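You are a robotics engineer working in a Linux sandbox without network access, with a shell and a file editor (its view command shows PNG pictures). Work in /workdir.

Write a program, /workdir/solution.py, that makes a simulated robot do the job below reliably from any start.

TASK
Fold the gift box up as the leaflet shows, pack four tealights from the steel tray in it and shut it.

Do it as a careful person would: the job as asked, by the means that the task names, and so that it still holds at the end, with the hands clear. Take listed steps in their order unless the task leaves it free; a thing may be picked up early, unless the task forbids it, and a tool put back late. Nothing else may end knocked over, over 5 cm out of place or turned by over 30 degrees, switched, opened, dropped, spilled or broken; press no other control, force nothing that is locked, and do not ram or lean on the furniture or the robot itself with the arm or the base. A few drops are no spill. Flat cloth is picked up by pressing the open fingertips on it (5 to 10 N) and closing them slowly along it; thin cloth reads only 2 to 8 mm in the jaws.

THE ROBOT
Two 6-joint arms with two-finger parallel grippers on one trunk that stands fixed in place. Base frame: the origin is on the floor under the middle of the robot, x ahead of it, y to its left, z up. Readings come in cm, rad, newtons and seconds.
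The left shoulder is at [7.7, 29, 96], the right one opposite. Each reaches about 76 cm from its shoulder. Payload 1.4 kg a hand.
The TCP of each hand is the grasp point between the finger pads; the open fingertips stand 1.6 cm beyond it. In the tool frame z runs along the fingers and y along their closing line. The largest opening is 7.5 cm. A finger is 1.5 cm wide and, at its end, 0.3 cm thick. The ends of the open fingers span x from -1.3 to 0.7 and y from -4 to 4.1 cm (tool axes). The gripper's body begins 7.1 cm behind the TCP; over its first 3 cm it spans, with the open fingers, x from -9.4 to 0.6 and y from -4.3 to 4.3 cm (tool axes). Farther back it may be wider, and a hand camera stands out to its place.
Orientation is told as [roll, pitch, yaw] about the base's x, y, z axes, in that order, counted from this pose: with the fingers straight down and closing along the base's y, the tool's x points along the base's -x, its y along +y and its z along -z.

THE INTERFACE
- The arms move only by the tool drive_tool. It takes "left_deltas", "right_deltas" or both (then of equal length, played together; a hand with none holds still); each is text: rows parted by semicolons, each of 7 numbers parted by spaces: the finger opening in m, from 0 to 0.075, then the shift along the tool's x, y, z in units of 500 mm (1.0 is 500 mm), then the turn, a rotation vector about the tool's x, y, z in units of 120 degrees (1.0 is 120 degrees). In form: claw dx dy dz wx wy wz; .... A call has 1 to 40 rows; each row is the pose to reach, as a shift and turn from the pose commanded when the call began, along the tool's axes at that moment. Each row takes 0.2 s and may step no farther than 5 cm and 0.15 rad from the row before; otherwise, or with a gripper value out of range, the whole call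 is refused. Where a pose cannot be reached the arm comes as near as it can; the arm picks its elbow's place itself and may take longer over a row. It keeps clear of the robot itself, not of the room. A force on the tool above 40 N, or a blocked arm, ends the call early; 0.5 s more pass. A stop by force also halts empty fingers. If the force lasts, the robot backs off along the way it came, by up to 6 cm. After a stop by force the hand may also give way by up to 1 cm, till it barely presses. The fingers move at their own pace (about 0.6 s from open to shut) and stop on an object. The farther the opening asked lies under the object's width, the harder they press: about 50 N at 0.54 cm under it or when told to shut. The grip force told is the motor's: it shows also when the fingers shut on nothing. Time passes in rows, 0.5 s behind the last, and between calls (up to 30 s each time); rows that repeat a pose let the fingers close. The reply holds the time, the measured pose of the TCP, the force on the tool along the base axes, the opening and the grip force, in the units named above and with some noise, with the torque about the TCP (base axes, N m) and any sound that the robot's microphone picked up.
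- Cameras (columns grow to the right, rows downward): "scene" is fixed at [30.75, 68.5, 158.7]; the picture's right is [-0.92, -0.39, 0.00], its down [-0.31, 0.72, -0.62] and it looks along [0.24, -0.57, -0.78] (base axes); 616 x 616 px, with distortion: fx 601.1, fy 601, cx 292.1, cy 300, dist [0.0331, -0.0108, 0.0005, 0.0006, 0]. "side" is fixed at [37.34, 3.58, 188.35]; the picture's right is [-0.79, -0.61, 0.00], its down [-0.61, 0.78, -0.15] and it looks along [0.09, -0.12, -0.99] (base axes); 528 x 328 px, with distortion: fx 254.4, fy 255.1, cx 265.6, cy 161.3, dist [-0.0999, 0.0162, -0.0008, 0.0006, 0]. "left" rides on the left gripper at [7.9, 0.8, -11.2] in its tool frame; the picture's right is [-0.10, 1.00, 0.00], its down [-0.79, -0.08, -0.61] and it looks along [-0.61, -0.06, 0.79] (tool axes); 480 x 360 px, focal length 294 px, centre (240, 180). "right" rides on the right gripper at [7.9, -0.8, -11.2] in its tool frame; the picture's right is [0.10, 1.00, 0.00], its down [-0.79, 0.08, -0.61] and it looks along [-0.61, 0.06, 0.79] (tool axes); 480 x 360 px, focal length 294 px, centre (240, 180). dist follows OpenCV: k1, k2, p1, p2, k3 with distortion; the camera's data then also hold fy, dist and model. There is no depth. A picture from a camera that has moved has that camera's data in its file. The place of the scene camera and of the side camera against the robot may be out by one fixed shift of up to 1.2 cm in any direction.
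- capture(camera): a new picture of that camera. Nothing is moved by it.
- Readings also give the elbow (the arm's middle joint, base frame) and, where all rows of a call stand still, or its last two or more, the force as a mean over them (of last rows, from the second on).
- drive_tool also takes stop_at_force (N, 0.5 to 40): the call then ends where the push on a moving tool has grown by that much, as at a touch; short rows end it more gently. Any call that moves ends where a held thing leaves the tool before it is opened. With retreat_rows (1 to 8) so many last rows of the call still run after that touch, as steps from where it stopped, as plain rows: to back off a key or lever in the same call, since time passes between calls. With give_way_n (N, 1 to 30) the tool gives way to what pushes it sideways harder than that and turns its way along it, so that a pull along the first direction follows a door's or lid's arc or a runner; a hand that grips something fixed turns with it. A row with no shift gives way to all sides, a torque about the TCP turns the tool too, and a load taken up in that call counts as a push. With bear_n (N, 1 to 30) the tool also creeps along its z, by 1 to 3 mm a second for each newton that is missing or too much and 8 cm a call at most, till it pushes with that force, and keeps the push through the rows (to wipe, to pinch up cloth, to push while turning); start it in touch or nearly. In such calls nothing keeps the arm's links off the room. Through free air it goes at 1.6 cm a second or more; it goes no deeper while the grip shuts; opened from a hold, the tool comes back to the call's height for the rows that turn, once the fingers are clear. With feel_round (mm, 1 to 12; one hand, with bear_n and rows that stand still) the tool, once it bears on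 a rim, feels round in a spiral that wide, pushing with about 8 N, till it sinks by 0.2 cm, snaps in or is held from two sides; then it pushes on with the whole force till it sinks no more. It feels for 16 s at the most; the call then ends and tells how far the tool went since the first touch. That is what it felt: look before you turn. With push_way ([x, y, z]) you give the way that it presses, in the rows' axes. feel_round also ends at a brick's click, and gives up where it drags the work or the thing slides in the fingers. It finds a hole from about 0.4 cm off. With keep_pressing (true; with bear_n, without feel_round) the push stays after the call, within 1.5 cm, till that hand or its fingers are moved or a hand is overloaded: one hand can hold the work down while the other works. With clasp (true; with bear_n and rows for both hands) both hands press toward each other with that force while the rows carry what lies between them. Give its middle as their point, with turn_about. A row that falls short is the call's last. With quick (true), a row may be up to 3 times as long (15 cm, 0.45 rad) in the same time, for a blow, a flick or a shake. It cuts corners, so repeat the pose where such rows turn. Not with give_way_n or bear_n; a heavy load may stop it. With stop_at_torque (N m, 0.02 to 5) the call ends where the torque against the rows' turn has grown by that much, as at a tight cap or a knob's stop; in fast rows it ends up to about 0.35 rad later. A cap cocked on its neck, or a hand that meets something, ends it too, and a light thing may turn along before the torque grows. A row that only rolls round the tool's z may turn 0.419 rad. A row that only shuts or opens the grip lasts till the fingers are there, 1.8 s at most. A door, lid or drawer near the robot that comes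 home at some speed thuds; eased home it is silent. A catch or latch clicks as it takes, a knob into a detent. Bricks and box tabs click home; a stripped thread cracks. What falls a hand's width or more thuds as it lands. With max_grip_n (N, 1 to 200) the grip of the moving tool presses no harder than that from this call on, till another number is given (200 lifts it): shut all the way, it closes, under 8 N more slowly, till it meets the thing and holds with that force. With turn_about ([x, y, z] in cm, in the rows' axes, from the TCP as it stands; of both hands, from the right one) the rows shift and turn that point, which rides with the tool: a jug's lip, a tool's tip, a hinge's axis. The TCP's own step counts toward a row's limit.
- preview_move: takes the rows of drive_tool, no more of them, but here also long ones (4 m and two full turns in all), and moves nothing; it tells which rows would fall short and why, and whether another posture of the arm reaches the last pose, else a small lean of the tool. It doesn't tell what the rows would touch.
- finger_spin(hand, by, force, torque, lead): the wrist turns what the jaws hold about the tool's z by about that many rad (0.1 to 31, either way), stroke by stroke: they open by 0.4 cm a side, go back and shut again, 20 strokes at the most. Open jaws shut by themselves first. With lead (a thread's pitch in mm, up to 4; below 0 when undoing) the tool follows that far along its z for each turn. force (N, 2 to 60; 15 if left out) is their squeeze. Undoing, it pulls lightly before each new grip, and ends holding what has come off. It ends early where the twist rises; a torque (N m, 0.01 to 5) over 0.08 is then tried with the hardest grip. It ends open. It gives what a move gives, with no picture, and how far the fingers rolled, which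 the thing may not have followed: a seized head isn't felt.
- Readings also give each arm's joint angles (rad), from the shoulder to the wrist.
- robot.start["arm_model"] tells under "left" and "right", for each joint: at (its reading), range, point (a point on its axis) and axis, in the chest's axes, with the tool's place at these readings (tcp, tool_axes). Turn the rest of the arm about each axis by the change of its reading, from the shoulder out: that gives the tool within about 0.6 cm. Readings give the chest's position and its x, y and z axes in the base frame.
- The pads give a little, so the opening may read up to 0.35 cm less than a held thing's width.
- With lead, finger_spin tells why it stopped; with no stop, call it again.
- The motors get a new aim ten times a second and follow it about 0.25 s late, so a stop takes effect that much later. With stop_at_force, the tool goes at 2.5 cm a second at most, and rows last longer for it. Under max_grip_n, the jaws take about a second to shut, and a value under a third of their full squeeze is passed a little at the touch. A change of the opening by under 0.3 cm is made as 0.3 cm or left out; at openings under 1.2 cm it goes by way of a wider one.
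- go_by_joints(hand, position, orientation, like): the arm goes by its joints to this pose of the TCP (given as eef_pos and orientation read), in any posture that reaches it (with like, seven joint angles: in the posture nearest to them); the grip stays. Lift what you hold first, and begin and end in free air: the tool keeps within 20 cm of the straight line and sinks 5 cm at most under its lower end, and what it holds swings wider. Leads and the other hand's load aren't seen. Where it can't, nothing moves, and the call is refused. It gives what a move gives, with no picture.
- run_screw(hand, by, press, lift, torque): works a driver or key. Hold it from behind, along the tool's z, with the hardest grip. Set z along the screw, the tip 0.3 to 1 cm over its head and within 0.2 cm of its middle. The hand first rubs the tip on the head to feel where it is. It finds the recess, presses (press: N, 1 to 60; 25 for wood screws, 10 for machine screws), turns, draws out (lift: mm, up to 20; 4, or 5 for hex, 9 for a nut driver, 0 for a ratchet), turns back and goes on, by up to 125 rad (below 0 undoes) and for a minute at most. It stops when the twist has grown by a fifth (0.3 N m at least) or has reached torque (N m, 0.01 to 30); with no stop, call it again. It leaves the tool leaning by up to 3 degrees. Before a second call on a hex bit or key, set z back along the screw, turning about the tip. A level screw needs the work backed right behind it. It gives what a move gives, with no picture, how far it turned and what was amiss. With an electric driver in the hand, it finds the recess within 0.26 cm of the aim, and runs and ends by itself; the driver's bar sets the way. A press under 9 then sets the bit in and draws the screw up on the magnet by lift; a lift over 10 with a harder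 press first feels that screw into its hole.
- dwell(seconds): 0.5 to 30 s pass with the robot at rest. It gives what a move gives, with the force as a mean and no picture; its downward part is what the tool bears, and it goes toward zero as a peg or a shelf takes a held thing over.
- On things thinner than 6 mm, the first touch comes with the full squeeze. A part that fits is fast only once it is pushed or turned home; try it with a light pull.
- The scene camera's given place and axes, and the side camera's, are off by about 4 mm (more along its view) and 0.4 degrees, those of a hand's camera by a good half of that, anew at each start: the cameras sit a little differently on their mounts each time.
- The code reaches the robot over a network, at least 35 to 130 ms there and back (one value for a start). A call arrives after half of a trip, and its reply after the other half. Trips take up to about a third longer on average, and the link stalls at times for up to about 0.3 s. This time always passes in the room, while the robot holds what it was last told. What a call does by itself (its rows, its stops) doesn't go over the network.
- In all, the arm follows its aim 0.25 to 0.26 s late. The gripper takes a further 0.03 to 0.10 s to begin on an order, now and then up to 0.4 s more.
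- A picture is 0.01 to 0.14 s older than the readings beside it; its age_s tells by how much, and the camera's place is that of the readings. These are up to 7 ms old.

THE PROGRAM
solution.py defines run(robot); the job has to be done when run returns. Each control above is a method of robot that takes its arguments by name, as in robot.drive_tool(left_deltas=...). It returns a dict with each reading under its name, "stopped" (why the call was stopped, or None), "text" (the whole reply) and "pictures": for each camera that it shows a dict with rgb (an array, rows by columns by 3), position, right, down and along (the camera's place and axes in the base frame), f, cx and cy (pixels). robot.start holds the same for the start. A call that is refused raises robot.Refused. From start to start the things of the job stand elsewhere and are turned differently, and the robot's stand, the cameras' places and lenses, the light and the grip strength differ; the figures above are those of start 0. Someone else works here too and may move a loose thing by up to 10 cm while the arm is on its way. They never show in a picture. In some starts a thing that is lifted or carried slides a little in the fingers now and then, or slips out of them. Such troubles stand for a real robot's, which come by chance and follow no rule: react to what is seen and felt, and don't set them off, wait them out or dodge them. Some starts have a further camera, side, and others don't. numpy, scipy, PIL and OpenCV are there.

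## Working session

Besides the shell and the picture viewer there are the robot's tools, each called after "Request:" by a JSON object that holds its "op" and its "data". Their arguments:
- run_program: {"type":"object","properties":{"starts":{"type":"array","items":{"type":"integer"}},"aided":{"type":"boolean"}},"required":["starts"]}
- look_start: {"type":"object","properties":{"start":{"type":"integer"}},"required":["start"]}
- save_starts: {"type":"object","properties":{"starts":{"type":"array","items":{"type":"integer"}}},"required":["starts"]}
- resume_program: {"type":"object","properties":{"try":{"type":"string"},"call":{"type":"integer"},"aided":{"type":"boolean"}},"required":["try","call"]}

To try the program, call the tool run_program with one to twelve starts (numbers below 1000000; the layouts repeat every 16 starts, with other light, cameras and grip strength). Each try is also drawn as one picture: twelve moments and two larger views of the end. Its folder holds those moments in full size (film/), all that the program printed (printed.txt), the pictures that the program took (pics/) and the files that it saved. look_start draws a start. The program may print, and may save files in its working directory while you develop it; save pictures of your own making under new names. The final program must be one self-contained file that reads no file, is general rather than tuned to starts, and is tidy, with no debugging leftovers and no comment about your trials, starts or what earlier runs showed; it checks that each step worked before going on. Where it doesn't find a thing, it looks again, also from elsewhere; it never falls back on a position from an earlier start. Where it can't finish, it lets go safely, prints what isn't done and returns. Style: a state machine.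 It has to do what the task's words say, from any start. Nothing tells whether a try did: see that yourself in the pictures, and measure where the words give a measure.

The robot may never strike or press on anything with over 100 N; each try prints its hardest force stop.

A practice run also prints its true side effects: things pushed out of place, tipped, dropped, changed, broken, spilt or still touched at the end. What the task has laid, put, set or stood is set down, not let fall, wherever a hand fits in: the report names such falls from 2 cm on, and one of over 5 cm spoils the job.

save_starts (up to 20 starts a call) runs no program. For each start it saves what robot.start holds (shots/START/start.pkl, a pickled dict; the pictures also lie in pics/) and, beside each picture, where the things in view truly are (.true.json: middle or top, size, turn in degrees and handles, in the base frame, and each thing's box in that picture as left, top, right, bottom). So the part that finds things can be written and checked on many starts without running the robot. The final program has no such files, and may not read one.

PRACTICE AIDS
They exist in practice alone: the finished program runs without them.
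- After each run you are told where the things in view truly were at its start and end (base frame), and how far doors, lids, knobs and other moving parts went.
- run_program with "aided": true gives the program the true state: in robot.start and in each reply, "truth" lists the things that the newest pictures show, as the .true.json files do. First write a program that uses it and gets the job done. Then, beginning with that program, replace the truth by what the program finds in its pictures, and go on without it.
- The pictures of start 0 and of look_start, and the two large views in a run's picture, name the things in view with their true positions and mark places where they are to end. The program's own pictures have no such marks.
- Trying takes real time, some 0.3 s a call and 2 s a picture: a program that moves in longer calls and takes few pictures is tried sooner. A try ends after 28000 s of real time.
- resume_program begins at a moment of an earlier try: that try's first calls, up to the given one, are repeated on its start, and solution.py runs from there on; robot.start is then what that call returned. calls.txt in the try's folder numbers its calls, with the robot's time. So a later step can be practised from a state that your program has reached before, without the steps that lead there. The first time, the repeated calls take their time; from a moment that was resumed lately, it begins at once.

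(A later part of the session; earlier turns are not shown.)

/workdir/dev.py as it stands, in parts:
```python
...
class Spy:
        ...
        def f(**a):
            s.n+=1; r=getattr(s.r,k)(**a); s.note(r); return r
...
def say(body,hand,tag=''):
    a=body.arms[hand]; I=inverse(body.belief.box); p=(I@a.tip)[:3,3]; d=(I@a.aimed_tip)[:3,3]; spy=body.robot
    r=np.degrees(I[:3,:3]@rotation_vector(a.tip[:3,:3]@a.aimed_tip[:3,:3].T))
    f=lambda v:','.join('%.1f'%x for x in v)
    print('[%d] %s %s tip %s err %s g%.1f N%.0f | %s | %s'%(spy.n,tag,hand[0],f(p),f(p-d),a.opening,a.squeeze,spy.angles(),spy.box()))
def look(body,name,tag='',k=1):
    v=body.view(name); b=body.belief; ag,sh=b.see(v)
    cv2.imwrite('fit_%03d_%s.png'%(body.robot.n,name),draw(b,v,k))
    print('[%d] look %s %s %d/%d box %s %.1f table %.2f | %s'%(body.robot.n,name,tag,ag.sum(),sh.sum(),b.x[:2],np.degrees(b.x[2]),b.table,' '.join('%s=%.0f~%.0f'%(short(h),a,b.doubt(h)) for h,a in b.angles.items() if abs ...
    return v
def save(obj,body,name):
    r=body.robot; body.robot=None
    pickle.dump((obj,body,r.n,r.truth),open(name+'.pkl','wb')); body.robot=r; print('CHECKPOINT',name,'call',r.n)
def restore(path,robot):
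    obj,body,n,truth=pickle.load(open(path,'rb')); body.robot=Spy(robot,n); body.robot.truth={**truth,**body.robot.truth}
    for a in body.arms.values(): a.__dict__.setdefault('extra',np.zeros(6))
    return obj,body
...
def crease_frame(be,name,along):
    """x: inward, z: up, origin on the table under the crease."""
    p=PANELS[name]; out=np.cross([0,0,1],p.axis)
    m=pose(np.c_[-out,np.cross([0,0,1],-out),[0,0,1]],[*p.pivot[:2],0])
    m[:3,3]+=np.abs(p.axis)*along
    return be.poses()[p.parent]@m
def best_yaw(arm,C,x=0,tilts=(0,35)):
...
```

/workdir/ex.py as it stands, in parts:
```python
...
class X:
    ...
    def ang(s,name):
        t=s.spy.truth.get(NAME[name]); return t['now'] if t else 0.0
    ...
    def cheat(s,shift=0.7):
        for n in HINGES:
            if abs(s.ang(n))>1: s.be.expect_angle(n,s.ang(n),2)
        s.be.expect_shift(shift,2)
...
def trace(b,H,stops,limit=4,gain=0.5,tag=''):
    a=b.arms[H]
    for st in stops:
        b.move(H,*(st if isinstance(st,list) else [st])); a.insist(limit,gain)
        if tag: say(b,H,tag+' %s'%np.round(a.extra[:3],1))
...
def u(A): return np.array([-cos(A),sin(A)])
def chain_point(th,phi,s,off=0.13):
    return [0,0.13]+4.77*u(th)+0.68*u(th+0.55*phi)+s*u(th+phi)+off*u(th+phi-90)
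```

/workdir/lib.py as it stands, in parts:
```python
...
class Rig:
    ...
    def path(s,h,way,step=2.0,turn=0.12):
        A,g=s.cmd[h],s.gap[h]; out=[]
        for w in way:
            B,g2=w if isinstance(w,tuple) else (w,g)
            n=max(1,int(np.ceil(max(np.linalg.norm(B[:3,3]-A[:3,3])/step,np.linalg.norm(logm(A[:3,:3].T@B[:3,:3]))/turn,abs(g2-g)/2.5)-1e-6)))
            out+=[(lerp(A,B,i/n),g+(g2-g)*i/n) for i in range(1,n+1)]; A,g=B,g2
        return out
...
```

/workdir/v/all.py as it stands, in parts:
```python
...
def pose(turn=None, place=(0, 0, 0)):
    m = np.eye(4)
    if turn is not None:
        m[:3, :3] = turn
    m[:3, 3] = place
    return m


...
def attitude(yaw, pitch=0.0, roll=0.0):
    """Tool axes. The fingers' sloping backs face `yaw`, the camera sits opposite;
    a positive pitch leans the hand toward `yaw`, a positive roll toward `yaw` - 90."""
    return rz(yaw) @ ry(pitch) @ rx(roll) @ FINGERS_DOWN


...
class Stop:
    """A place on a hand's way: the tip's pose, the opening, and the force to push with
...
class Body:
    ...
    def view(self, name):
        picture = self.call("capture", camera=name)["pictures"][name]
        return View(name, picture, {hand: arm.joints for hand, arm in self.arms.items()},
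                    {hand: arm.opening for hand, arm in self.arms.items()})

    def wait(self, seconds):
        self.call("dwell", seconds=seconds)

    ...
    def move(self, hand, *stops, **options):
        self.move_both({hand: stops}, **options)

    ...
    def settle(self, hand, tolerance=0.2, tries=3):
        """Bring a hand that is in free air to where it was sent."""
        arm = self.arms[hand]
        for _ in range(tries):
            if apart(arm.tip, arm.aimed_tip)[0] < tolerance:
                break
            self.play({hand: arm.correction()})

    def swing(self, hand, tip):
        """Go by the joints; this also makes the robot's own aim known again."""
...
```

```bash
cd /workdir; D=$(ls -d runs/*|tail -1); cut -c1-330 $D/log.txt
```

```text
other shortfall [0. 0. 0. 0. 0. 0. 0. 0.]
hold ((3, 6), -45, 30, 35, 4.6, 3.2, 0.0)
[226] look right  77/100 box [42.29 11.46] -179.1 table 74.01 | s+=85~1 fe+=-8~2 be+=-8~1 s-=84~1
[227] holding r tip 3.4,6.6,0.2 err 0.4,0.6,-0.0 g0.0 N45 | s-=84? be+=-8 fe+=-8 s+=86 | 41.5 11.5 180
[230] look left  71/86 box [42.48 11.81] -179.2 table 74.00 | s+=86~1 fe+=-7~1 be+=-8~2 s-=84~2
[235] air l tip 3.9,-12.4,7.1 err 0.3,-0.0,-0.1 g4.0 N0 | s-=84? be+=-8 fe+=-8 s+=86 | 41.6 11.6 180
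[236] air l tip 2.0,-8.0,7.3 err 0.0,0.1,0.1 g4.0 N0 | s-=84? be+=-8 fe+=-8 s+=86 | 41.6 11.6 180
[237] air l tip 5.8,-4.9,7.1 err 0.1,-0.0,-0.1 g0.0 N44 | s-=84 be+=-8 fe+=-8 s+=86 | 41.6 11.6 180
[241] e [0.2 0.3 0.4] l tip 5.8,-12.9,1.1 err 0.5,0.2,-0.1 g4.0 N0 | s-=84? be+=-8 fe+=9 s+=87 | 41.6 11.6 180
[242] e [0.7 0.2 0.4] l tip 4.5,-12.5,1.0 err 0.9,-0.1,-0.2 g4.0 N0 | s-=84? be+=-8 fe+=28 s+=90 | 41.6 11.7 180
[243] e [ 1.  -0.1  0.3] l tip 2.9,-11.1,1.1 err 0.4,-0.2,-0.1 g4.0 N1 | s-=84? be+=-8 fe+=61 s+=90 | 41.6 11.7 180
[244] e [ 1.  -0.2  0.2] l tip 2.0,-9.2,1.2 err -0.0,-0.1,0.0 g4.0 N0 | s-=84 be+=-8 fe+=90 s+=89 | 41.6 11.7 180
[245] e [ 0.7 -0.4 -0.4] l tip 2.6,-7.2,1.5 err -0.7,-0.0,0.3 g1.6 N0 | s-=84 be+=-8 fe+=110 s+=85 | 41.6 11.7 180
[246] e [ 0.2 -0.2 -0.2] l tip 3.9,-5.7,1.3 err -0.8,0.3,0.1 g0.0 N40 | s-=84 be+=-8 fe+=130 s+=84 | 41.6 11.7 180
[247] e [ 0.  -0.1 -0.2] l tip 5.4,-4.8,1.2 err -0.3,0.1,0.0 g0.0 N41 | s-=84 be+=-8 fe+=151 s+=83 | 41.6 11.7 180
[248] e [-0.2 -0.1 -0.2] l tip 5.4,-4.8,1.2 err -0.3,0.1,0.0 g0.0 N41 | s-=84 be+=-8 fe+=151 s+=83 | 41.6 11.7 180
[250] rest l tip 3.6,-7.0,9.0 err -0.0,0.1,-0.2 g1.0 N0 | s-=84 be+=-8 fe+=82 s+=81 | 41.6 11.7 180
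[253] look left  61/74 box [42.61 11.87] -179.5 table 74.01 | s+=81~2 fe+=81~1 be+=-8~2 s-=84~1
[258] e [-0.3  0.1  1.2] l tip -5.4,-13.3,0.7 err -0.1,-0.1,-0.5 g4.0 N0 | fe-=15 s-=86 be+=-8 fe+=82 s+=81 | 41.7 11.7 180
[259] e [-0.4  0.   1.9] l tip -3.6,-12.5,0.9 err 0.1,-0.1,-0.3 g4.0 N0 | fe-=41 s-=86 be+=-8 fe+=82 s+=81 | 41.7 11.7 180
[260] e [-0.4 -0.1  2. ] l tip -2.5,-11.1,1.1 err 0.1,-0.2,-0.1 g4.0 N1 | fe-=64 s-=86 be+=-8 fe+=82 s+=81 | 41.7 11.7 180
[261] e [-0.3 -0.2  2.1] l tip -2.0,-9.2,1.1 err 0.1,-0.1,-0.1 g4.0 N0 | fe-=90 s-=85 be+=-8 fe+=82 s+=81 | 41.7 11.7 180
[262] e [ 0.1 -0.5  0.8] l tip -3.2,-7.6,1.6 err 0.3,-0.1,0.4 g1.6 N0 | fe-=111 s-=79 be+=-8 fe+=82 s+=81 | 41.7 11.7 180
[263] e [ 0.7 -0.4  1.3] l tip -4.0,-6.2,0.4 err 1.2,-0.1,-0.6 g0.0 N42 | fe-=124 s-=76 be+=-8 fe+=82 s+=81 | 41.7 11.8 180
[264] e [ 1.  -0.   1.5] l tip -5.7,-4.9,0.9 err 0.7,0.4,-0.2 g0.0 N43 | fe-=144 s-=61 be+=-8 fe+=82 s+=81 | 41.7 11.8 180
[265] e [1.3 0.3 1.6] l tip -5.8,-4.9,0.9 err 0.6,0.3,-0.2 g0.0 N42 | fe-=144 s-=61 be+=-8 fe+=82 s+=81 | 41.7 11.8 180
[267] rest l tip -3.8,-7.5,8.9 err 0.1,-0.2,-0.3 g1.0 N0 | fe-=76 s-=68 be+=-8 fe+=82 s+=81 | 41.7 11.8 180
CHECKPOINT ears call 267
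[269] look left  92/116 box [42.38 12.49] -180.3 table 74.01 | s+=81~2 fe+=81~1 be+=-8~2 s-=68~2 fe-=76~1
[271] look left  67/110 box [42.53 12.46] -180.1 table 74.01 | s+=81~2 fe+=82~1 be+=-8~2 s-=67~2 fe-=77~1
rim yaw 90 a0 0 d 1.64: down 0(g7.48 N0 t-2 x1.5 P18) catch 0(g6.53 N13 t-2 x1.5 P23) 10(g6.46 N10 t6 x1.5 P28) 29(g6.22 N11 t19 x1.5 P29) 39(g5.58 N4 t28 x1.2 P29) 
   -> rest inner=5 fe-=76 s-=68? be+=-8 fe+=82 s+=81 41.8 11.8 180
CHECKPOINT nick call 282
```

```bash
cd /workdir; cat >> ex.py <<'E'
def nudge(s,H,name,along=-2,to=0.5):
    b=s.b; be=s.be; a=b.arms[H]; C=crease_frame(be,name,along); yaw=best_yaw(a,C,tilts=(0,)); r=4.75*cos(min(90,s.ang(name)))
    P=lambda x,z,v=2.5: Stop(C@pose(attitude(yaw),[x+2,0,z]),4,speed=v)
    b.swing(H,P(-r-1.5,11).tip); b.move(H,P(-r-1.5,7),P(-r-1.5,3.2),P(-r-0.5,3.2)); trace(b,H,[P(-0.2,3.2,1),P(to,3.2,1)],tag='n'); b.wait(5); a.extra[:]=0
    b.move(H,P(-1.7,3.2,1),P(-1.7,9)); b.view(H); say(b,H,'nudged')
class Roll:
    def __init__(s,b,H):
        s.C=crease_frame(b.belief,'front',0); s.yaw=best_yaw(b.arms[H],s.C); s.side=np.sign(attitude(s.yaw)[0,1])
    def F(s,t,xz,g=0): return s.C@pose(ry(-t)@attitude(s.yaw),[xz[0]+g/2*cos(t),0,xz[1]+g/2*sin(t)])
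    def outer(s,t,xz,g,f=(0,0),v=1.5): return Stop(s.F(t,xz,g),g,s.C[:3,:3]@[f[0],0,f[1]],v,-s.side*g/2)
    def inner(s,t,xz,g,f=(0,0),v=1.5): return Stop(s.F(t,xz,-g),g,s.C[:3,:3]@[f[0],0,f[1]],v,s.side*g/2)
E
cat > solution.py <<'E'
import sys; sys.path.insert(0,'/workdir')
from ex import *
def run(robot):
    _,b=restore('/workdir/runs/037_start4/nick.pkl',robot); x=X(b); be=b.belief; a=b.arms[L]
    nudge(x,L,'side-'); nudge(x,L,'side+')
    b.robot.only=('front','rim','inner','s+','s-','fe+','fe-')
    r=Roll(b,L); b.swing(L,r.F(0,(-13,12))); x.cheat(0.3); look(b,L); r=Roll(b,L)
    save(None,b,'nudged')
    b.move(L,r.outer(55,(-12.5,5),7.5,v=3),r.outer(55,(-11.5,1.2),7.5)); b.settle(L)
    b.move(L,r.outer(55,(-11.5,0.25),7.5,(0,-4),1)); say(b,L,'down')
    trace(b,L,[r.outer(55,(-9.5,0.25),7.5,(2,-4),1),r.outer(55,(-8.3,0.25),7.5,(2,-4),1)],limit=3,tag='in'); a.extra[:]=0
    for th,phi in ((15,18),(30,25),(45,33),(60,45),(68,56),(70,70),(62,88),(48,105)):
        trace(b,L,[r.outer(55,chain_point(th,phi,3.0),7.5,1.3*u(th+phi+90))],tag='%d %d'%(th,phi))
    b.wait(10); a.extra[:]=0
    p=chain_point(48,105,3.0); b.move(L,r.outer(55,p+[-3,1.5],7.5),r.outer(55,p+[-7,2.5],7.5)); x.cheat(0.3); look(b,L); say(b,L,'rest')
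    save(None,b,'pass1'); b.view('scene')
E
```

```text
(no output)
```

Request:
{"op": "resume_program", "data": {"try": "037_start4", "call": 282, "aided": true}}

```text
start 4: the program ran to its end; ended at 645 s after 32 calls; force stops 0; side effects: gift is still touched; picture: runs/038_start4/film.png
truly, at the start (base frame, cm): gift box middle [36.0, 14.0, 74.1], turned -172.0 degrees; tealight middle [29.7, -34.6, 75.4], turned 81.0 degrees; gift box inside top [36.0, 13.8, 74.3], turned -172.0 degrees; tealight middle [41.8, -36.0, 75.4], turned 61.0 degrees; tealight middle [35.9, -29.2, 75.4], turned 101.0 degrees; tealight middle [35.6, -41.4, 75.4], turned 41.0 degrees; steel tray middle [35.7, -35.3, 74.6], turned -139.0 degrees; gift box right lid wing middle [29.5, -9.1, 74.1], turned to 0.0 degrees (shut 90.0, open 0.0); gift box right back ear middle [27.1, 1.6, 74.1], turned to 0.0 degrees (shut 90.0, open 0.0); gift box lid middle [39.0, -7.5, 74.1], turned to 0.0 degrees (shut 90.0, open 0.0); gift box back wall middle [37.5, 3.0, 74.1], turned to -0.0 degrees (shut 90.0, open 0.0); gift box right side middle [25.5, 12.5, 74.1], turned to 0.0 degrees (shut 90.0, open 0.0); gift box lid flap middle [40.4, -17.5, 74.1], turned to 0.0 degrees (shut 90.0, open 0.0); gift box left lid wing middle [48.5, -6.5, 74.1], turned to 0.0 degrees (shut 90.0, open 0.0); gift box left back ear middle [47.9, 4.5, 74.1], turned to 0.0 degrees (shut 90.0, open 0.0); gift box right front ear middle [24.0, 23.6, 74.1], turned to -0.0 degrees (shut 90.0, open 0.0)
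truly, at the end (base frame, cm): gift box middle [41.9, 12.0, 74.1], turned 180.0 degrees; tealight middle [29.7, -34.6, 75.4], turned 81.0 degrees; gift box inside top [41.9, 11.8, 74.3], turned 180.0 degrees; tealight middle [41.8, -36.0, 75.4], turned 61.0 degrees; tealight middle [35.9, -29.2, 75.4], turned 101.0 degrees; tealight middle [35.6, -41.4, 75.4], turned 41.0 degrees; gift box back wall middle [41.8, 0.9, 74.1], turned to 0.0 degrees (shut 90.0, open 0.0); gift box right back ear middle [33.0, 1.0, 76.5], turned to -8.0 degrees (shut 90.0, open 0.0); gift box inner wall middle [41.9, 25.7, 80.1], turned to 8.1 degrees (shut 90.0, open 0.0); gift box right side middle [33.5, 12.0, 76.6], turned to 83.2 degrees (shut 90.0, open 0.0); gift box wall top middle [41.9, 24.2, 77.9], turned to 2.4 degrees (shut 90.0, open 0.0); gift box front wall middle [41.9, 22.3, 75.9], turned to 46.7 degrees (shut 90.0, open 0.0); gift box right front ear middle [36.4, 20.8, 76.9], turned to 81.5 degrees (shut 90.0, open 0.0); gift box left front ear middle [47.7, 21.0, 77.1], turned to 76.9 degrees (shut 90.0, open 0.0); gift box left back ear middle [50.4, 0.9, 76.5], turned to 0.7 degrees (shut 90.0, open 0.0); gift box lid middle [41.8, -9.6, 74.2], turned to -0.0 degrees (shut 90.0, open 0.0)
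truly, parts that move: gift box right lid wing turns from 90 (shut) to 0 (open) degrees: 0 at the start, 0 to 0.1 on the way, 0.1 at the end; gift box right back ear turns from 90 (shut) to 0 (open) degrees: 0 at the start, -8 to 0 on the way, -8 at the end; gift box lid turns from 90 (shut) to 0 (open) degrees: 0 at the start, 0 to 0 on the way, -0 at the end; gift box back wall turns from 90 (shut) to 0 (open) degrees: -0 at the start, -0 to 1.4 on the way, 0 at the end; gift box right side turns from 90 (shut) to 0 (open) degrees: 0 at the start, 0 to 91.7 on the way, 83.2 at the end; gift box lid flap turns from 90 (shut) to 0 (open) degrees: 0 at the start, 0 to 0 on the way, 0 at the end; gift box left lid wing turns from 90 (shut) to 0 (open) degrees: 0 at the start, 0 to 0 on the way, 0 at the end; gift box left back ear turns from 90 (shut) to 0 (open) degrees: 0 at the start, 0 to 0.7 on the way, 0.7 at the end
```

```bash
cd /workdir; D=$(ls -d runs/*|tail -1); cut -c1-330 $D/log.txt
```

```text
[285] n [-0.4 -0.2  1.4] l tip -6.5,-2.2,2.5 err -0.2,-0.2,-0.7 g3.9 N0 | inner=5? fe-=76 s-=91 be+=-8 fe+=81 s+=81 | 41.8 11.9 180
[286] n [-1.2 -0.4  2.6] l tip -6.3,-2.1,2.7 err -0.7,-0.1,-0.5 g3.9 N1 | inner=5? fe-=76 s-=92 be+=-8 fe+=81 s+=81 | 41.8 11.9 180
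[289] nudged l tip -8.0,-1.9,8.6 err -0.1,0.1,-0.4 g3.9 N0 | inner=5? fe-=76 s-=84 be+=-8 fe+=81 s+=81 | 41.8 11.9 180
[292] n [ 0.3 -0.1 -0.3] l tip 6.8,-2.3,3.2 err 0.4,-0.3,0.0 g3.9 N0 | inner=5? fe-=76 s-=84 be+=-8 fe+=81 s+=84 | 41.8 11.9 180
[293] n [ 0.6 -0.3 -0.6] l tip 6.1,-2.3,3.3 err 0.4,-0.3,0.1 g3.9 N1 | inner=5? fe-=76 s-=84 be+=-8 fe+=81 s+=92 | 41.8 11.9 180
[296] nudged l tip 7.6,-2.0,9.0 err -0.3,-0.0,0.0 g3.9 N0 | inner=5? fe-=76 s-=84 be+=-8 fe+=81 s+=86 | 41.8 11.9 180
[298] look left  67/83 box [42.58 12.36] -179.5 table 74.01 | inner=6~2 s+=86~2 fe+=81~2 be+=-8~2 s-=85~1 fe-=76~1
CHECKPOINT nudged call 298
[300] down l tip 0.2,-18.0,3.0 err 0.2,-0.0,-0.3 g7.5 N0 | inner=5 fe-=76 s-=84? fe+=81 s+=86 | 41.8 12.0 180
[301] in [ 0.  -1.5 -0.3] l tip -0.1,-16.9,3.1 err -0.1,-0.9,-0.2 g7.5 N0 | inner=5 fe-=76 s-=84? fe+=81 s+=86 | 41.8 12.0 180
[302] in [-0.2 -2.5 -0.4] l tip -0.3,-15.4,3.1 err -0.3,-0.6,-0.2 g7.5 N0 | inner=6 fe-=76 s-=84? fe+=81 s+=86 | 41.8 12.0 180
[303] 15 18 [0.1 1.  0.9] l tip 0.2,-14.0,5.8 err 0.2,0.3,-0.4 g7.5 N0 | front=14 inner=12 fe-=76 s-=84? fe+=81 s+=86 rim=7 | 41.8 12.0 180
[304] 30 25 [0.3 1.  1.8] l tip 0.2,-13.2,7.7 err 0.2,-0.3,-0.7 g7.5 N0 | front=24 inner=13 fe-=76 s-=84? fe+=81 s+=86 rim=8 | 41.8 12.0 180 tilt 1
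[305] 45 33 [0.5 0.9 1.9] l tip 0.2,-11.0,9.9 err 0.2,-0.1,-0.2 g7.5 N0 | front=46 inner=13 fe-=79 s-=84? fe+=82 s+=85 rim=8 | 41.9 12.0 180 tilt 1
[306] 60 45 [0.7 0.2 1.7] l tip 0.0,-8.6,10.9 err 0.0,-0.3,-0.0 g7.5 N0 | front=67 inner=13 fe-=84 s-=84? fe+=86 s+=84 rim=8 | 41.9 12.0 180
[307] 68 56 [0.7 0.1 1.8] l tip 0.0,-6.7,10.7 err 0.0,-0.1,-0.2 g7.5 N0 | front=81 inner=13 fe-=87 s-=84? fe+=88 s+=83 rim=8 | 41.9 12.0 180
[308] 70 70 [ 0.5 -0.1  1.8] l tip -0.2,-5.8,10.3 err -0.2,-0.1,-0.1 g7.5 N0 | front=89 inner=12 fe-=90 s-=84? fe+=90 s+=83 rim=7 | 41.9 12.0 180
[309] 62 88 [ 0.3 -0.1  1.3] l tip -0.3,-5.9,10.1 err -0.3,0.1,0.4 g7.5 N0 | front=90 inner=12 fe-=90 s-=79 fe+=90 s+=83 rim=7 | 41.9 12.0 180
[310] 48 105 [-0.1  0.2  1.3] l tip -0.2,-6.7,9.0 err -0.2,0.2,0.1 g7.5 N0 | front=87 inner=9 fe-=89 s-=79 fe+=89 s+=83 rim=4 | 41.9 12.0 180
[313] look left  97/128 box [42.38 12.66] -179.9 table 74.00 | front=46~1 rim=2~2 inner=8~2 s+=83~2 fe+=82~2 be+=-8~2 s-=79~2 fe-=77~1
[313] rest l tip -0.3,-13.7,11.5 err -0.2,-0.1,0.1 g7.5 N0 | front=47 inner=8 fe-=77 s-=79? fe+=82 s+=83 rim=2 | 41.9 12.0 180
CHECKPOINT pass1 call 313
```

```bash
cd /workdir; ls; wc -l src/*.py dev.py ex.py solution.py; ls runs | tail -5
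```

```text
__pycache__
an1.py
an2.py
an3.py
an4.py
cam.py
dev.py
ex.py
lib.py
mont.py
outline.py
pics
runs
shots
solution.py
src
start0
t1.py
tab.py
v
vis.py
  154 src/a_geometry.py
  100 src/b_box.py
  127 src/c_pictures.py
  186 src/d_belief.py
  203 src/e_arms.py
   73 dev.py
  166 ex.py
   16 solution.py
 1025 total
034_start4
035_start4
036_start4
037_start4
038_start4
```

```bash
cd /workdir; cat src/a_geometry.py src/b_box.py
```

```text
import re

import cv2
import numpy as np
from scipy import ndimage
from scipy.spatial.transform import Rotation

# ---------------------------------------------------------------- geometry
# Lengths are in cm, forces in N; angles are in degrees unless they are joint angles.

HANDS = ("left", "right")
FINGERS_DOWN = np.diag([-1.0, 1.0, -1.0])


class Failed(Exception):
    """A step that cannot be finished."""


def rotation(vector):
    return cv2.Rodrigues(np.asarray(vector, float))[0]


def rotation_vector(matrix):
    return Rotation.from_matrix(matrix).as_rotvec()


def rx(degrees):
    return rotation([np.radians(degrees), 0, 0])


def ry(degrees):
    return rotation([0, np.radians(degrees), 0])


def rz(degrees):
    return rotation([0, 0, np.radians(degrees)])


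def sin(degrees):
    return np.sin(np.radians(degrees))


def cos(degrees):
    return np.cos(np.radians(degrees))


def wrap(degrees):
    return (degrees + 180) % 360 - 180


def pose(turn=None, place=(0, 0, 0)):
    m = np.eye(4)
    if turn is not None:
        m[:3, :3] = turn
    m[:3, 3] = place
    return m


def inverse(m):
    return pose(m[:3, :3].T, -m[:3, :3].T @ m[:3, 3])


def apply(m, points):
    return np.asarray(points, float) @ m[:3, :3].T + m[:3, 3]


def turn_about(vector, point):
    r = rotation(vector)
    return pose(r, point - r @ point)


def between(a, b, share):
    turn = rotation(share * rotation_vector(a[:3, :3].T @ b[:3, :3]))
    return pose(a[:3, :3] @ turn, a[:3, 3] + share * (b[:3, 3] - a[:3, 3]))


def apart(a, b):
    """Distance and angle (rad) between two poses."""
    return (np.linalg.norm(b[:3, 3] - a[:3, 3]),
            np.linalg.norm(rotation_vector(a[:3, :3].T @ b[:3, :3])))


def twists_at(axes, point):
    """Unit shifts along three axes (columns) and unit turns about them, through a point."""
    return np.block([[axes.T, np.zeros((3, 3))], [np.cross(point, axes.T), axes.T]])


def attitude(yaw, pitch=0.0, roll=0.0):
    """Tool axes. The fingers' sloping backs face `yaw`, the camera sits opposite;
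    a positive pitch leans the hand toward `yaw`, a positive roll toward `yaw` - 90."""
    return rz(yaw) @ ry(pitch) @ rx(roll) @ FINGERS_DOWN


# ---------------------------------------------------------------- arm kinematics

JOINTS = [0, 1, 3, 4, 5, 6]
TIP = pose(place=(0, 0, 1.6))  # the fingertips, seen from the TCP


class Chain:
    """Kinematics of one arm, up to the point between its fingertips."""

    def __init__(self, model, chest):
        self.zero = np.array(model["at"])[JOINTS]
        self.limits = np.array(model["range"])[JOINTS]
        self.points = apply(chest, np.array(model["point"])[JOINTS])
        axes = np.array(model["axis"])[JOINTS] @ chest[:3, :3].T
        self.axes = axes / np.linalg.norm(axes, axis=1)[:, None]
        tool = Rotation.from_matrix(np.array(model["tool_axes"]).T).as_matrix()
        self.home = chest @ pose(tool, model["tcp"]) @ TIP

    def forward(self, q):
        """The tip's pose, and a point on each joint's axis with that axis."""
        m, points, axes = np.eye(4), np.empty((6, 3)), np.empty((6, 3))
        for i in range(6):
            points[i] = m[:3, :3] @ self.points[i] + m[:3, 3]
            axes[i] = m[:3, :3] @ self.axes[i]
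            m = m @ turn_about(self.axes[i] * (q[i] - self.zero[i]), self.points[i])
        return m @ self.home, points, axes

    def tip(self, q):
        return self.forward(q)[0]

    def jacobian(self, q):
        m, points, axes = self.forward(q)
        return np.vstack([np.cross(axes, m[:3, 3] - points).T, axes.T])

    def guess(self, goal):
        offset = goal[:3, 3] - self.points[0]
        bearing = np.arctan2(offset[1], offset[0])
        fin = np.arctan2(-goal[1, 0], -goal[0, 0])
        roll = np.radians(wrap(np.degrees(fin - bearing)))
        return np.array([bearing, 0.7, 1.5, 0.9, 1.57, np.clip(roll, -2, 2)]) * [
            np.sign(self.axes[0][2]), 1, 1, 1, 1, -np.sign(self.axes[0][2])]

    def solve(self, goal, q, low, high):
        """Joint angles for a tip pose; at a joint's limit the place counts before the attitude."""
        weight = np.array([1, 1, 1, 4, 4, 4.0])
        q = np.clip(q, low, high)
        for _ in range(40):
            m, points, axes = self.forward(q)
            turn = cv2.Rodrigues(goal[:3, :3] @ m[:3, :3].T)[0].ravel()
            error = np.r_[goal[:3, 3] - m[:3, 3], turn] * weight
            jac = np.vstack([np.cross(axes, m[:3, 3] - points).T, axes.T]) * weight[:, None]
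            for _ in range(2):
                step = np.linalg.solve(jac.T @ jac + 0.05 * np.eye(6), jac.T @ error)
                held = ((q <= low) & (step < 0)) | ((q >= high) & (step > 0))
                if not held.any():
                    break
                jac[:, held] = 0
            if np.abs(step).max() < 2e-4:
                break
            q = np.clip(q + step * min(1, 0.3 / np.abs(step).max()), low, high)
        return q


# ---------------------------------------------------------------- the box's cut
# Box frame: origin under the middle of the floor, y toward the lid, z up.
# Panels of the +x side end in "+", their mirror images in "-".

CARD = 0.26
HALF_WIDTH, HALF_LENGTH, WALL = 8.15, 8.65, 4.77
EAR_CREASE, LID_CREASE, FLAP_CREASE, WING_CREASE = 8.32, 13.42, 29.72, 7.65


class Panel:
    """A convex piece of card, hinged on its parent; the outline lies in the flat blank."""

    def __init__(self, parent, pivot, axis, outline):
        self.parent = parent
        self.pivot = np.array([*pivot, CARD / 2])
        self.axis = np.array([*axis, 0.0])
        self.outline = np.array(outline, float)
        sides = np.roll(self.outline, -1, 0) - self.outline
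        outward = np.c_[sides[:, 1], -sides[:, 0], np.zeros(len(sides))]
        self.normals = np.vstack([outward, [0, 0, 1], [0, 0, -1]])
        self.levels = np.r_[(outward[:, :2] * self.outline).sum(1), CARD, 0]
        samples, tangents = [], []
        for corner, side in zip(self.outline, sides):
            length = np.linalg.norm(side)
            count = max(1, int(length / 0.55))
            samples += [[*(corner + side * (i + 0.5) / count), 0] for i in range(count)]
            tangents += [[*(side / length), 0]] * count
        self.samples, self.tangents = np.array(samples), np.array(tangents)


def cut_blank():
    def mirror(outline):
        return [(-x, y) for x, y in outline][::-1]

    def whole(half):
        return half + mirror(half)

    panels = {
        "floor": Panel(None, (0, 0), (1, 0), whole([(8.15, -8.65), (8.15, 8.65)])),
        "front": Panel("floor", (0, -8.65), (-1, 0), whole([(8.2, -13.42), (8.2, -8.65)])),
        "rim": Panel("front", (0, -13.42), (-1, 0), whole([(7.9, -14.1), (8.1, -13.42)])),
        "inner": Panel("rim", (0, -14.1), (-1, 0), whole([(7.55, -18.78), (7.85, -14.1)])),
        "back": Panel("floor", (0, 8.65), (1, 0), whole([(8.15, 8.65), (8.15, 13.42)])),
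        "lid": Panel("back", (0, 13.42), (1, 0), whole([(7.65, 13.42), (7.65, 29.72)])),
        "flap": Panel("lid", (0, 29.72), (1, 0), whole([(7.1, 29.72), (6.0, 33.55)])),
    }
    for s, tag in ((1, "+"), (-1, "-")):
        sided = list if s > 0 else mirror
        panels["side" + tag] = Panel("floor", (8.15 * s, 0), (0, -s), sided(
            [(8.15, -8.32), (12.9, -8.32), (12.9, 8.32), (8.15, 8.32)]))
        panels["front ear" + tag] = Panel("side" + tag, (0, -8.32), (-1, 0), sided(
            [(8.4, -14.3), (11.65, -14.3), (12.7, -12.3), (12.7, -8.32), (8.4, -8.32)]))
        panels["back ear" + tag] = Panel("side" + tag, (0, 8.32), (1, 0), sided(
            [(8.45, 8.32), (12.72, 8.32), (12.72, 11.9), (11.66, 13.78), (8.45, 13.78)]))
        panels["wing" + tag] = Panel("lid", (7.65 * s, 0), (0, -s), sided(
            [(7.65, 13.9), (8.95, 14.5), (10.0, 15.6), (10.85, 16.8), (11.66, 18.3),
             (11.66, 27.4), (7.65, 28.8)]))
    return panels


PANELS = cut_blank()
NAMES = list(PANELS)
HINGES = NAMES[1:]


def hangs_on(name, hinge):
    while name is not None and name != hinge:
        name = PANELS[name].parent
    return name is not None


MOVES_WITH = np.array([[hangs_on(name, hinge) for hinge in HINGES] for name in NAMES], float)


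def panel_poses(box, angles):
    poses = {}
    for name, panel in PANELS.items():
        if panel.parent is None:
            poses[name] = box
        else:
            fold = turn_about(panel.axis * np.radians(angles.get(name, 0.0)), panel.pivot)
            poses[name] = poses[panel.parent] @ fold
    return poses


def first_hits(poses, origin, directions):
    """For each ray the index of the first panel that it meets (or -1), and how far off."""
    depth, index = np.full(len(directions), 1e9), np.full(len(directions), -1)
    for i, (name, panel) in enumerate(PANELS.items()):
        local = inverse(poses[name])
        rate = directions @ local[:3, :3].T @ panel.normals.T
        rate[np.abs(rate) < 1e-9] = 1e-9
        crossing = (panel.levels - panel.normals @ apply(local, origin)) / rate
        enters = np.where(rate < 0, crossing, 0).max(1)
        leaves = np.where(rate > 0, crossing, 1e9).min(1)
        nearer = (enters < leaves) & (enters < depth)
        depth[nearer], index[nearer] = enters[nearer], i
    return index, depth
```

```bash
cd /workdir; cat src/e_arms.py
```

```text
# ---------------------------------------------------------------- moving the arms

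STIFFNESS = np.array([80, 80, 80, 12, 10, 10.0])  # of the joints, N m per rad
DEAD_BAND = np.array([0.006, 0.024, 0.016, 0.026, 0.019, 0.016])  # from their friction, rad


class Stop:
    """A place on a hand's way: the tip's pose, the opening, and the force to push with
    at a point that lies `aside` along the fingers' closing line."""

    def __init__(self, tip, gap=None, force=(0, 0, 0), speed=2.5, aside=0.0):
        self.tip, self.gap, self.speed = tip, gap, speed
        self.force = np.r_[force, np.cross(aside * tip[:3, 1], force)]


class Arm:
    """Turns ways of the true fingertips into commands that allow for the joints' offsets,
    friction and softness."""

    def __init__(self, hand, chain, belief, reply):
        self.hand, self.chain, self.belief = hand, chain, belief
        self.read(reply)
        self.restart()

    def restart(self):
        self.command = self.chain.tip(self.joints)
        self.aim, self.lead = self.joints.copy(), np.zeros(6)
        self.gap, self.force, self.extra = self.opening, np.zeros(6), np.zeros(6)

    def read(self, reply):
        self.joints = np.array(reply[self.hand + "_joint angles"])[JOINTS]
        self.opening = reply[self.hand + "_finger_gap"]
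        self.squeeze = reply[self.hand + "_grip_force"]

    @property
    def tip(self):
        return self.chain.tip(self.joints + self.belief.offsets(self.hand))

    @property
    def aimed_tip(self):
        return self.chain.tip(self.aim + self.belief.offsets(self.hand))

    def solve(self, tip, near=None):
        """The joint readings at which the true fingertips stand at a pose."""
        offsets = self.belief.offsets(self.hand)
        low, high = self.chain.limits.T + offsets + [[0.06], [-0.06]]
        low[2] = max(low[2], 0.5)
        start = self.chain.guess(tip) if near is None else near + offsets
        return self.chain.solve(tip, start, low, high) - offsets

    def shortfall(self, tip):
        return apart(tip, self.chain.tip(self.solve(tip) + self.belief.offsets(self.hand)))

    def steps(self, stops):
        """Joint aims, openings and forces, one for each row."""
        tip, q, gap, force, steps = self.aimed_tip, self.aim, self.gap, self.force, []
        for stop in stops:
            end_gap = gap if stop.gap is None else stop.gap
            distance, angle = apart(tip, stop.tip)
            count = int(np.ceil(max(distance / stop.speed, angle / min(0.13, 0.1 * stop.speed),
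                                    abs(end_gap - gap) / 2.5,
                                    np.linalg.norm(stop.force[:3] - force[:3]) / 4, 0.1) - 0.05))
            for i in range(1, count + 1):
                share = i / count
                q = self.solve(between(tip, stop.tip, share), q)
                steps.append((q, gap + share * (end_gap - gap), force + share * (stop.force - force)))
            tip, gap, force = stop.tip, end_gap, stop.force
        return steps

    def command_for(self, q, lead, force):
        torque = self.chain.jacobian(q).T @ (force + self.extra) / 100
        low, high = self.chain.limits.T + [[0.005], [-0.005]]
        return self.chain.tip(np.clip(q + lead + torque / STIFFNESS, low, high))

    def commands(self, steps):
        """Lead each joint by its dead band in the way that it goes."""
        rows = []
        for q, gap, force in steps:
            rate = np.clip((q - self.aim) / 0.003, -1, 1)
            self.lead = rate * DEAD_BAND + (1 - np.abs(rate)) * self.lead * 0.7
            self.aim, self.gap, self.force = q, gap, force
            rows.append((self.command_for(q, self.lead, force), gap))
        return rows

    def text_for(self, rows):
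        """The rows (tip pose, opening) as drive_tool takes them."""
        origin, lines = TIP @ inverse(self.command), []
        for self.command, gap in rows:
            delta = origin @ self.command @ inverse(TIP)
            numbers = np.r_[np.clip(gap, 0, 7.5) / 100, delta[:3, 3] / 50,
                            rotation_vector(delta[:3, :3]) / np.radians(120)]
            lines.append(" ".join(f"{n:.6f}" for n in numbers))
        return "; ".join(lines)

    def insist(self, limit, gain=0.8):
        """Push harder from now on, by what would take up the tip's lag."""
        jacobian = self.chain.jacobian(self.joints)[:3]
        softness = jacobian / STIFFNESS @ jacobian.T / 100
        extra = self.extra[:3] + gain * np.linalg.solve(softness, (self.aimed_tip - self.tip)[:3, 3])
        self.extra[:3] = extra * min(1, limit / np.linalg.norm(extra))

    def correction(self):
        """A row that takes up what the joints still lack of their aims."""
        lack = self.aim - self.joints
        onward = np.sign(lack) * np.maximum(np.sign(lack) * self.lead + np.abs(lack), DEAD_BAND)
        self.lead = np.where(np.abs(lack) > 0.003, np.clip(onward, -2 * DEAD_BAND, 2 * DEAD_BAND),
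                             0.5 * self.lead)
        return [(self.command_for(self.aim, self.lead, self.force), self.gap)]


class Stopped(Exception):
    """A move that the robot cut short."""


class Body:
    """The robot: both arms and the cameras."""

    def __init__(self, robot):
        self.robot = robot
        start = robot.start
        chest = pose(np.array(start["chest axes"]).T, start["chest position"])
        chains = {hand: Chain(start["arm_model"][hand], chest) for hand in HANDS}
        self.belief = Belief(chains)
        self.arms = {hand: Arm(hand, chains[hand], self.belief, start) for hand in HANDS}
        self.fixed_cameras = [name for name in start["pictures"] if name not in HANDS]
        self.heard = ""

    def call(self, control, **arguments):
        reply = getattr(self.robot, control)(**arguments)
        if "left_joint angles" in reply:
            for arm in self.arms.values():
                arm.read(reply)
        self.heard += "".join(line for line in reply["text"].split("\n") if "sound" in line)
        return reply

    def view(self, name):
        picture = self.call("capture", camera=name)["pictures"][name]
        return View(name, picture, {hand: arm.joints for hand, arm in self.arms.items()},
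                    {hand: arm.opening for hand, arm in self.arms.items()})

    def wait(self, seconds):
        self.call("dwell", seconds=seconds)

    def play(self, rows, through=True, **options):
        """Send rows (tip pose, opening) for one hand or both, split where they step too far."""
        length = max(len(r) for r in rows.values())
        rows = {hand: r + r[-1:] * (length - len(r)) for hand, r in rows.items()}
        last = {hand: self.arms[hand].command for hand in rows}
        fine = {hand: [] for hand in rows}
        to_tcp = inverse(TIP)
        for i in range(length):
            spans = [apart(last[hand] @ to_tcp, rows[hand][i][0] @ to_tcp) for hand in rows]
            parts = int(max(max(d / 4.7, a / 0.147) for d, a in spans)) + 1
            for hand in rows:
                tip, gap = rows[hand][i]
                fine[hand] += [(between(last[hand], tip, (k + 1) / parts), gap) for k in range(parts)]
                last[hand] = tip
        done, count = 0, len(next(iter(fine.values())))
        while done < count:
            reply = self.call("drive_tool", **options, **{
                hand + "_deltas": self.arms[hand].text_for(fine[hand][done:done + 40])
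                for hand in fine})
            stop = reply["stopped"] or ("out of reach" if "short by" in reply["text"] else "")
            if through and "held thing left" in stop:
                done += int(re.search(r"row (\d+)", stop)[1])
                for hand in fine:
                    self.arms[hand].command = self.arms[hand].chain.tip(self.arms[hand].joints)
                    fine[hand] = fine[hand][min(done, count - 1):]
                return self.play(fine, through, **options)
            if stop:
                for hand in fine:
                    self.arms[hand].restart()
                raise Stopped(stop)
            done += 40

    def move(self, hand, *stops, **options):
        self.move_both({hand: stops}, **options)

    def move_both(self, ways, **options):
        self.play({hand: self.arms[hand].commands(self.arms[hand].steps(stops))
                   for hand, stops in ways.items()}, **options)

    def settle(self, hand, tolerance=0.2, tries=3):
        """Bring a hand that is in free air to where it was sent."""
        arm = self.arms[hand]
        for _ in range(tries):
            if apart(arm.tip, arm.aimed_tip)[0] < tolerance:
                break
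            self.play({hand: arm.correction()})

    def swing(self, hand, tip):
        """Go by the joints; this also makes the robot's own aim known again."""
        arm = self.arms[hand]
        q = arm.solve(tip)
        command = arm.chain.tip(q)
        tcp = command @ inverse(TIP)
        self.call("go_by_joints", hand=hand, position=tcp[:3, 3].tolist(),
                  orientation=Rotation.from_matrix(tcp[:3, :3] @ FINGERS_DOWN).as_euler("xyz").tolist(),
                  like=np.insert(q, 2, 0).tolist())
        arm.command, arm.aim = command, q
        arm.lead, arm.force, arm.extra = np.zeros((3, 6))
```

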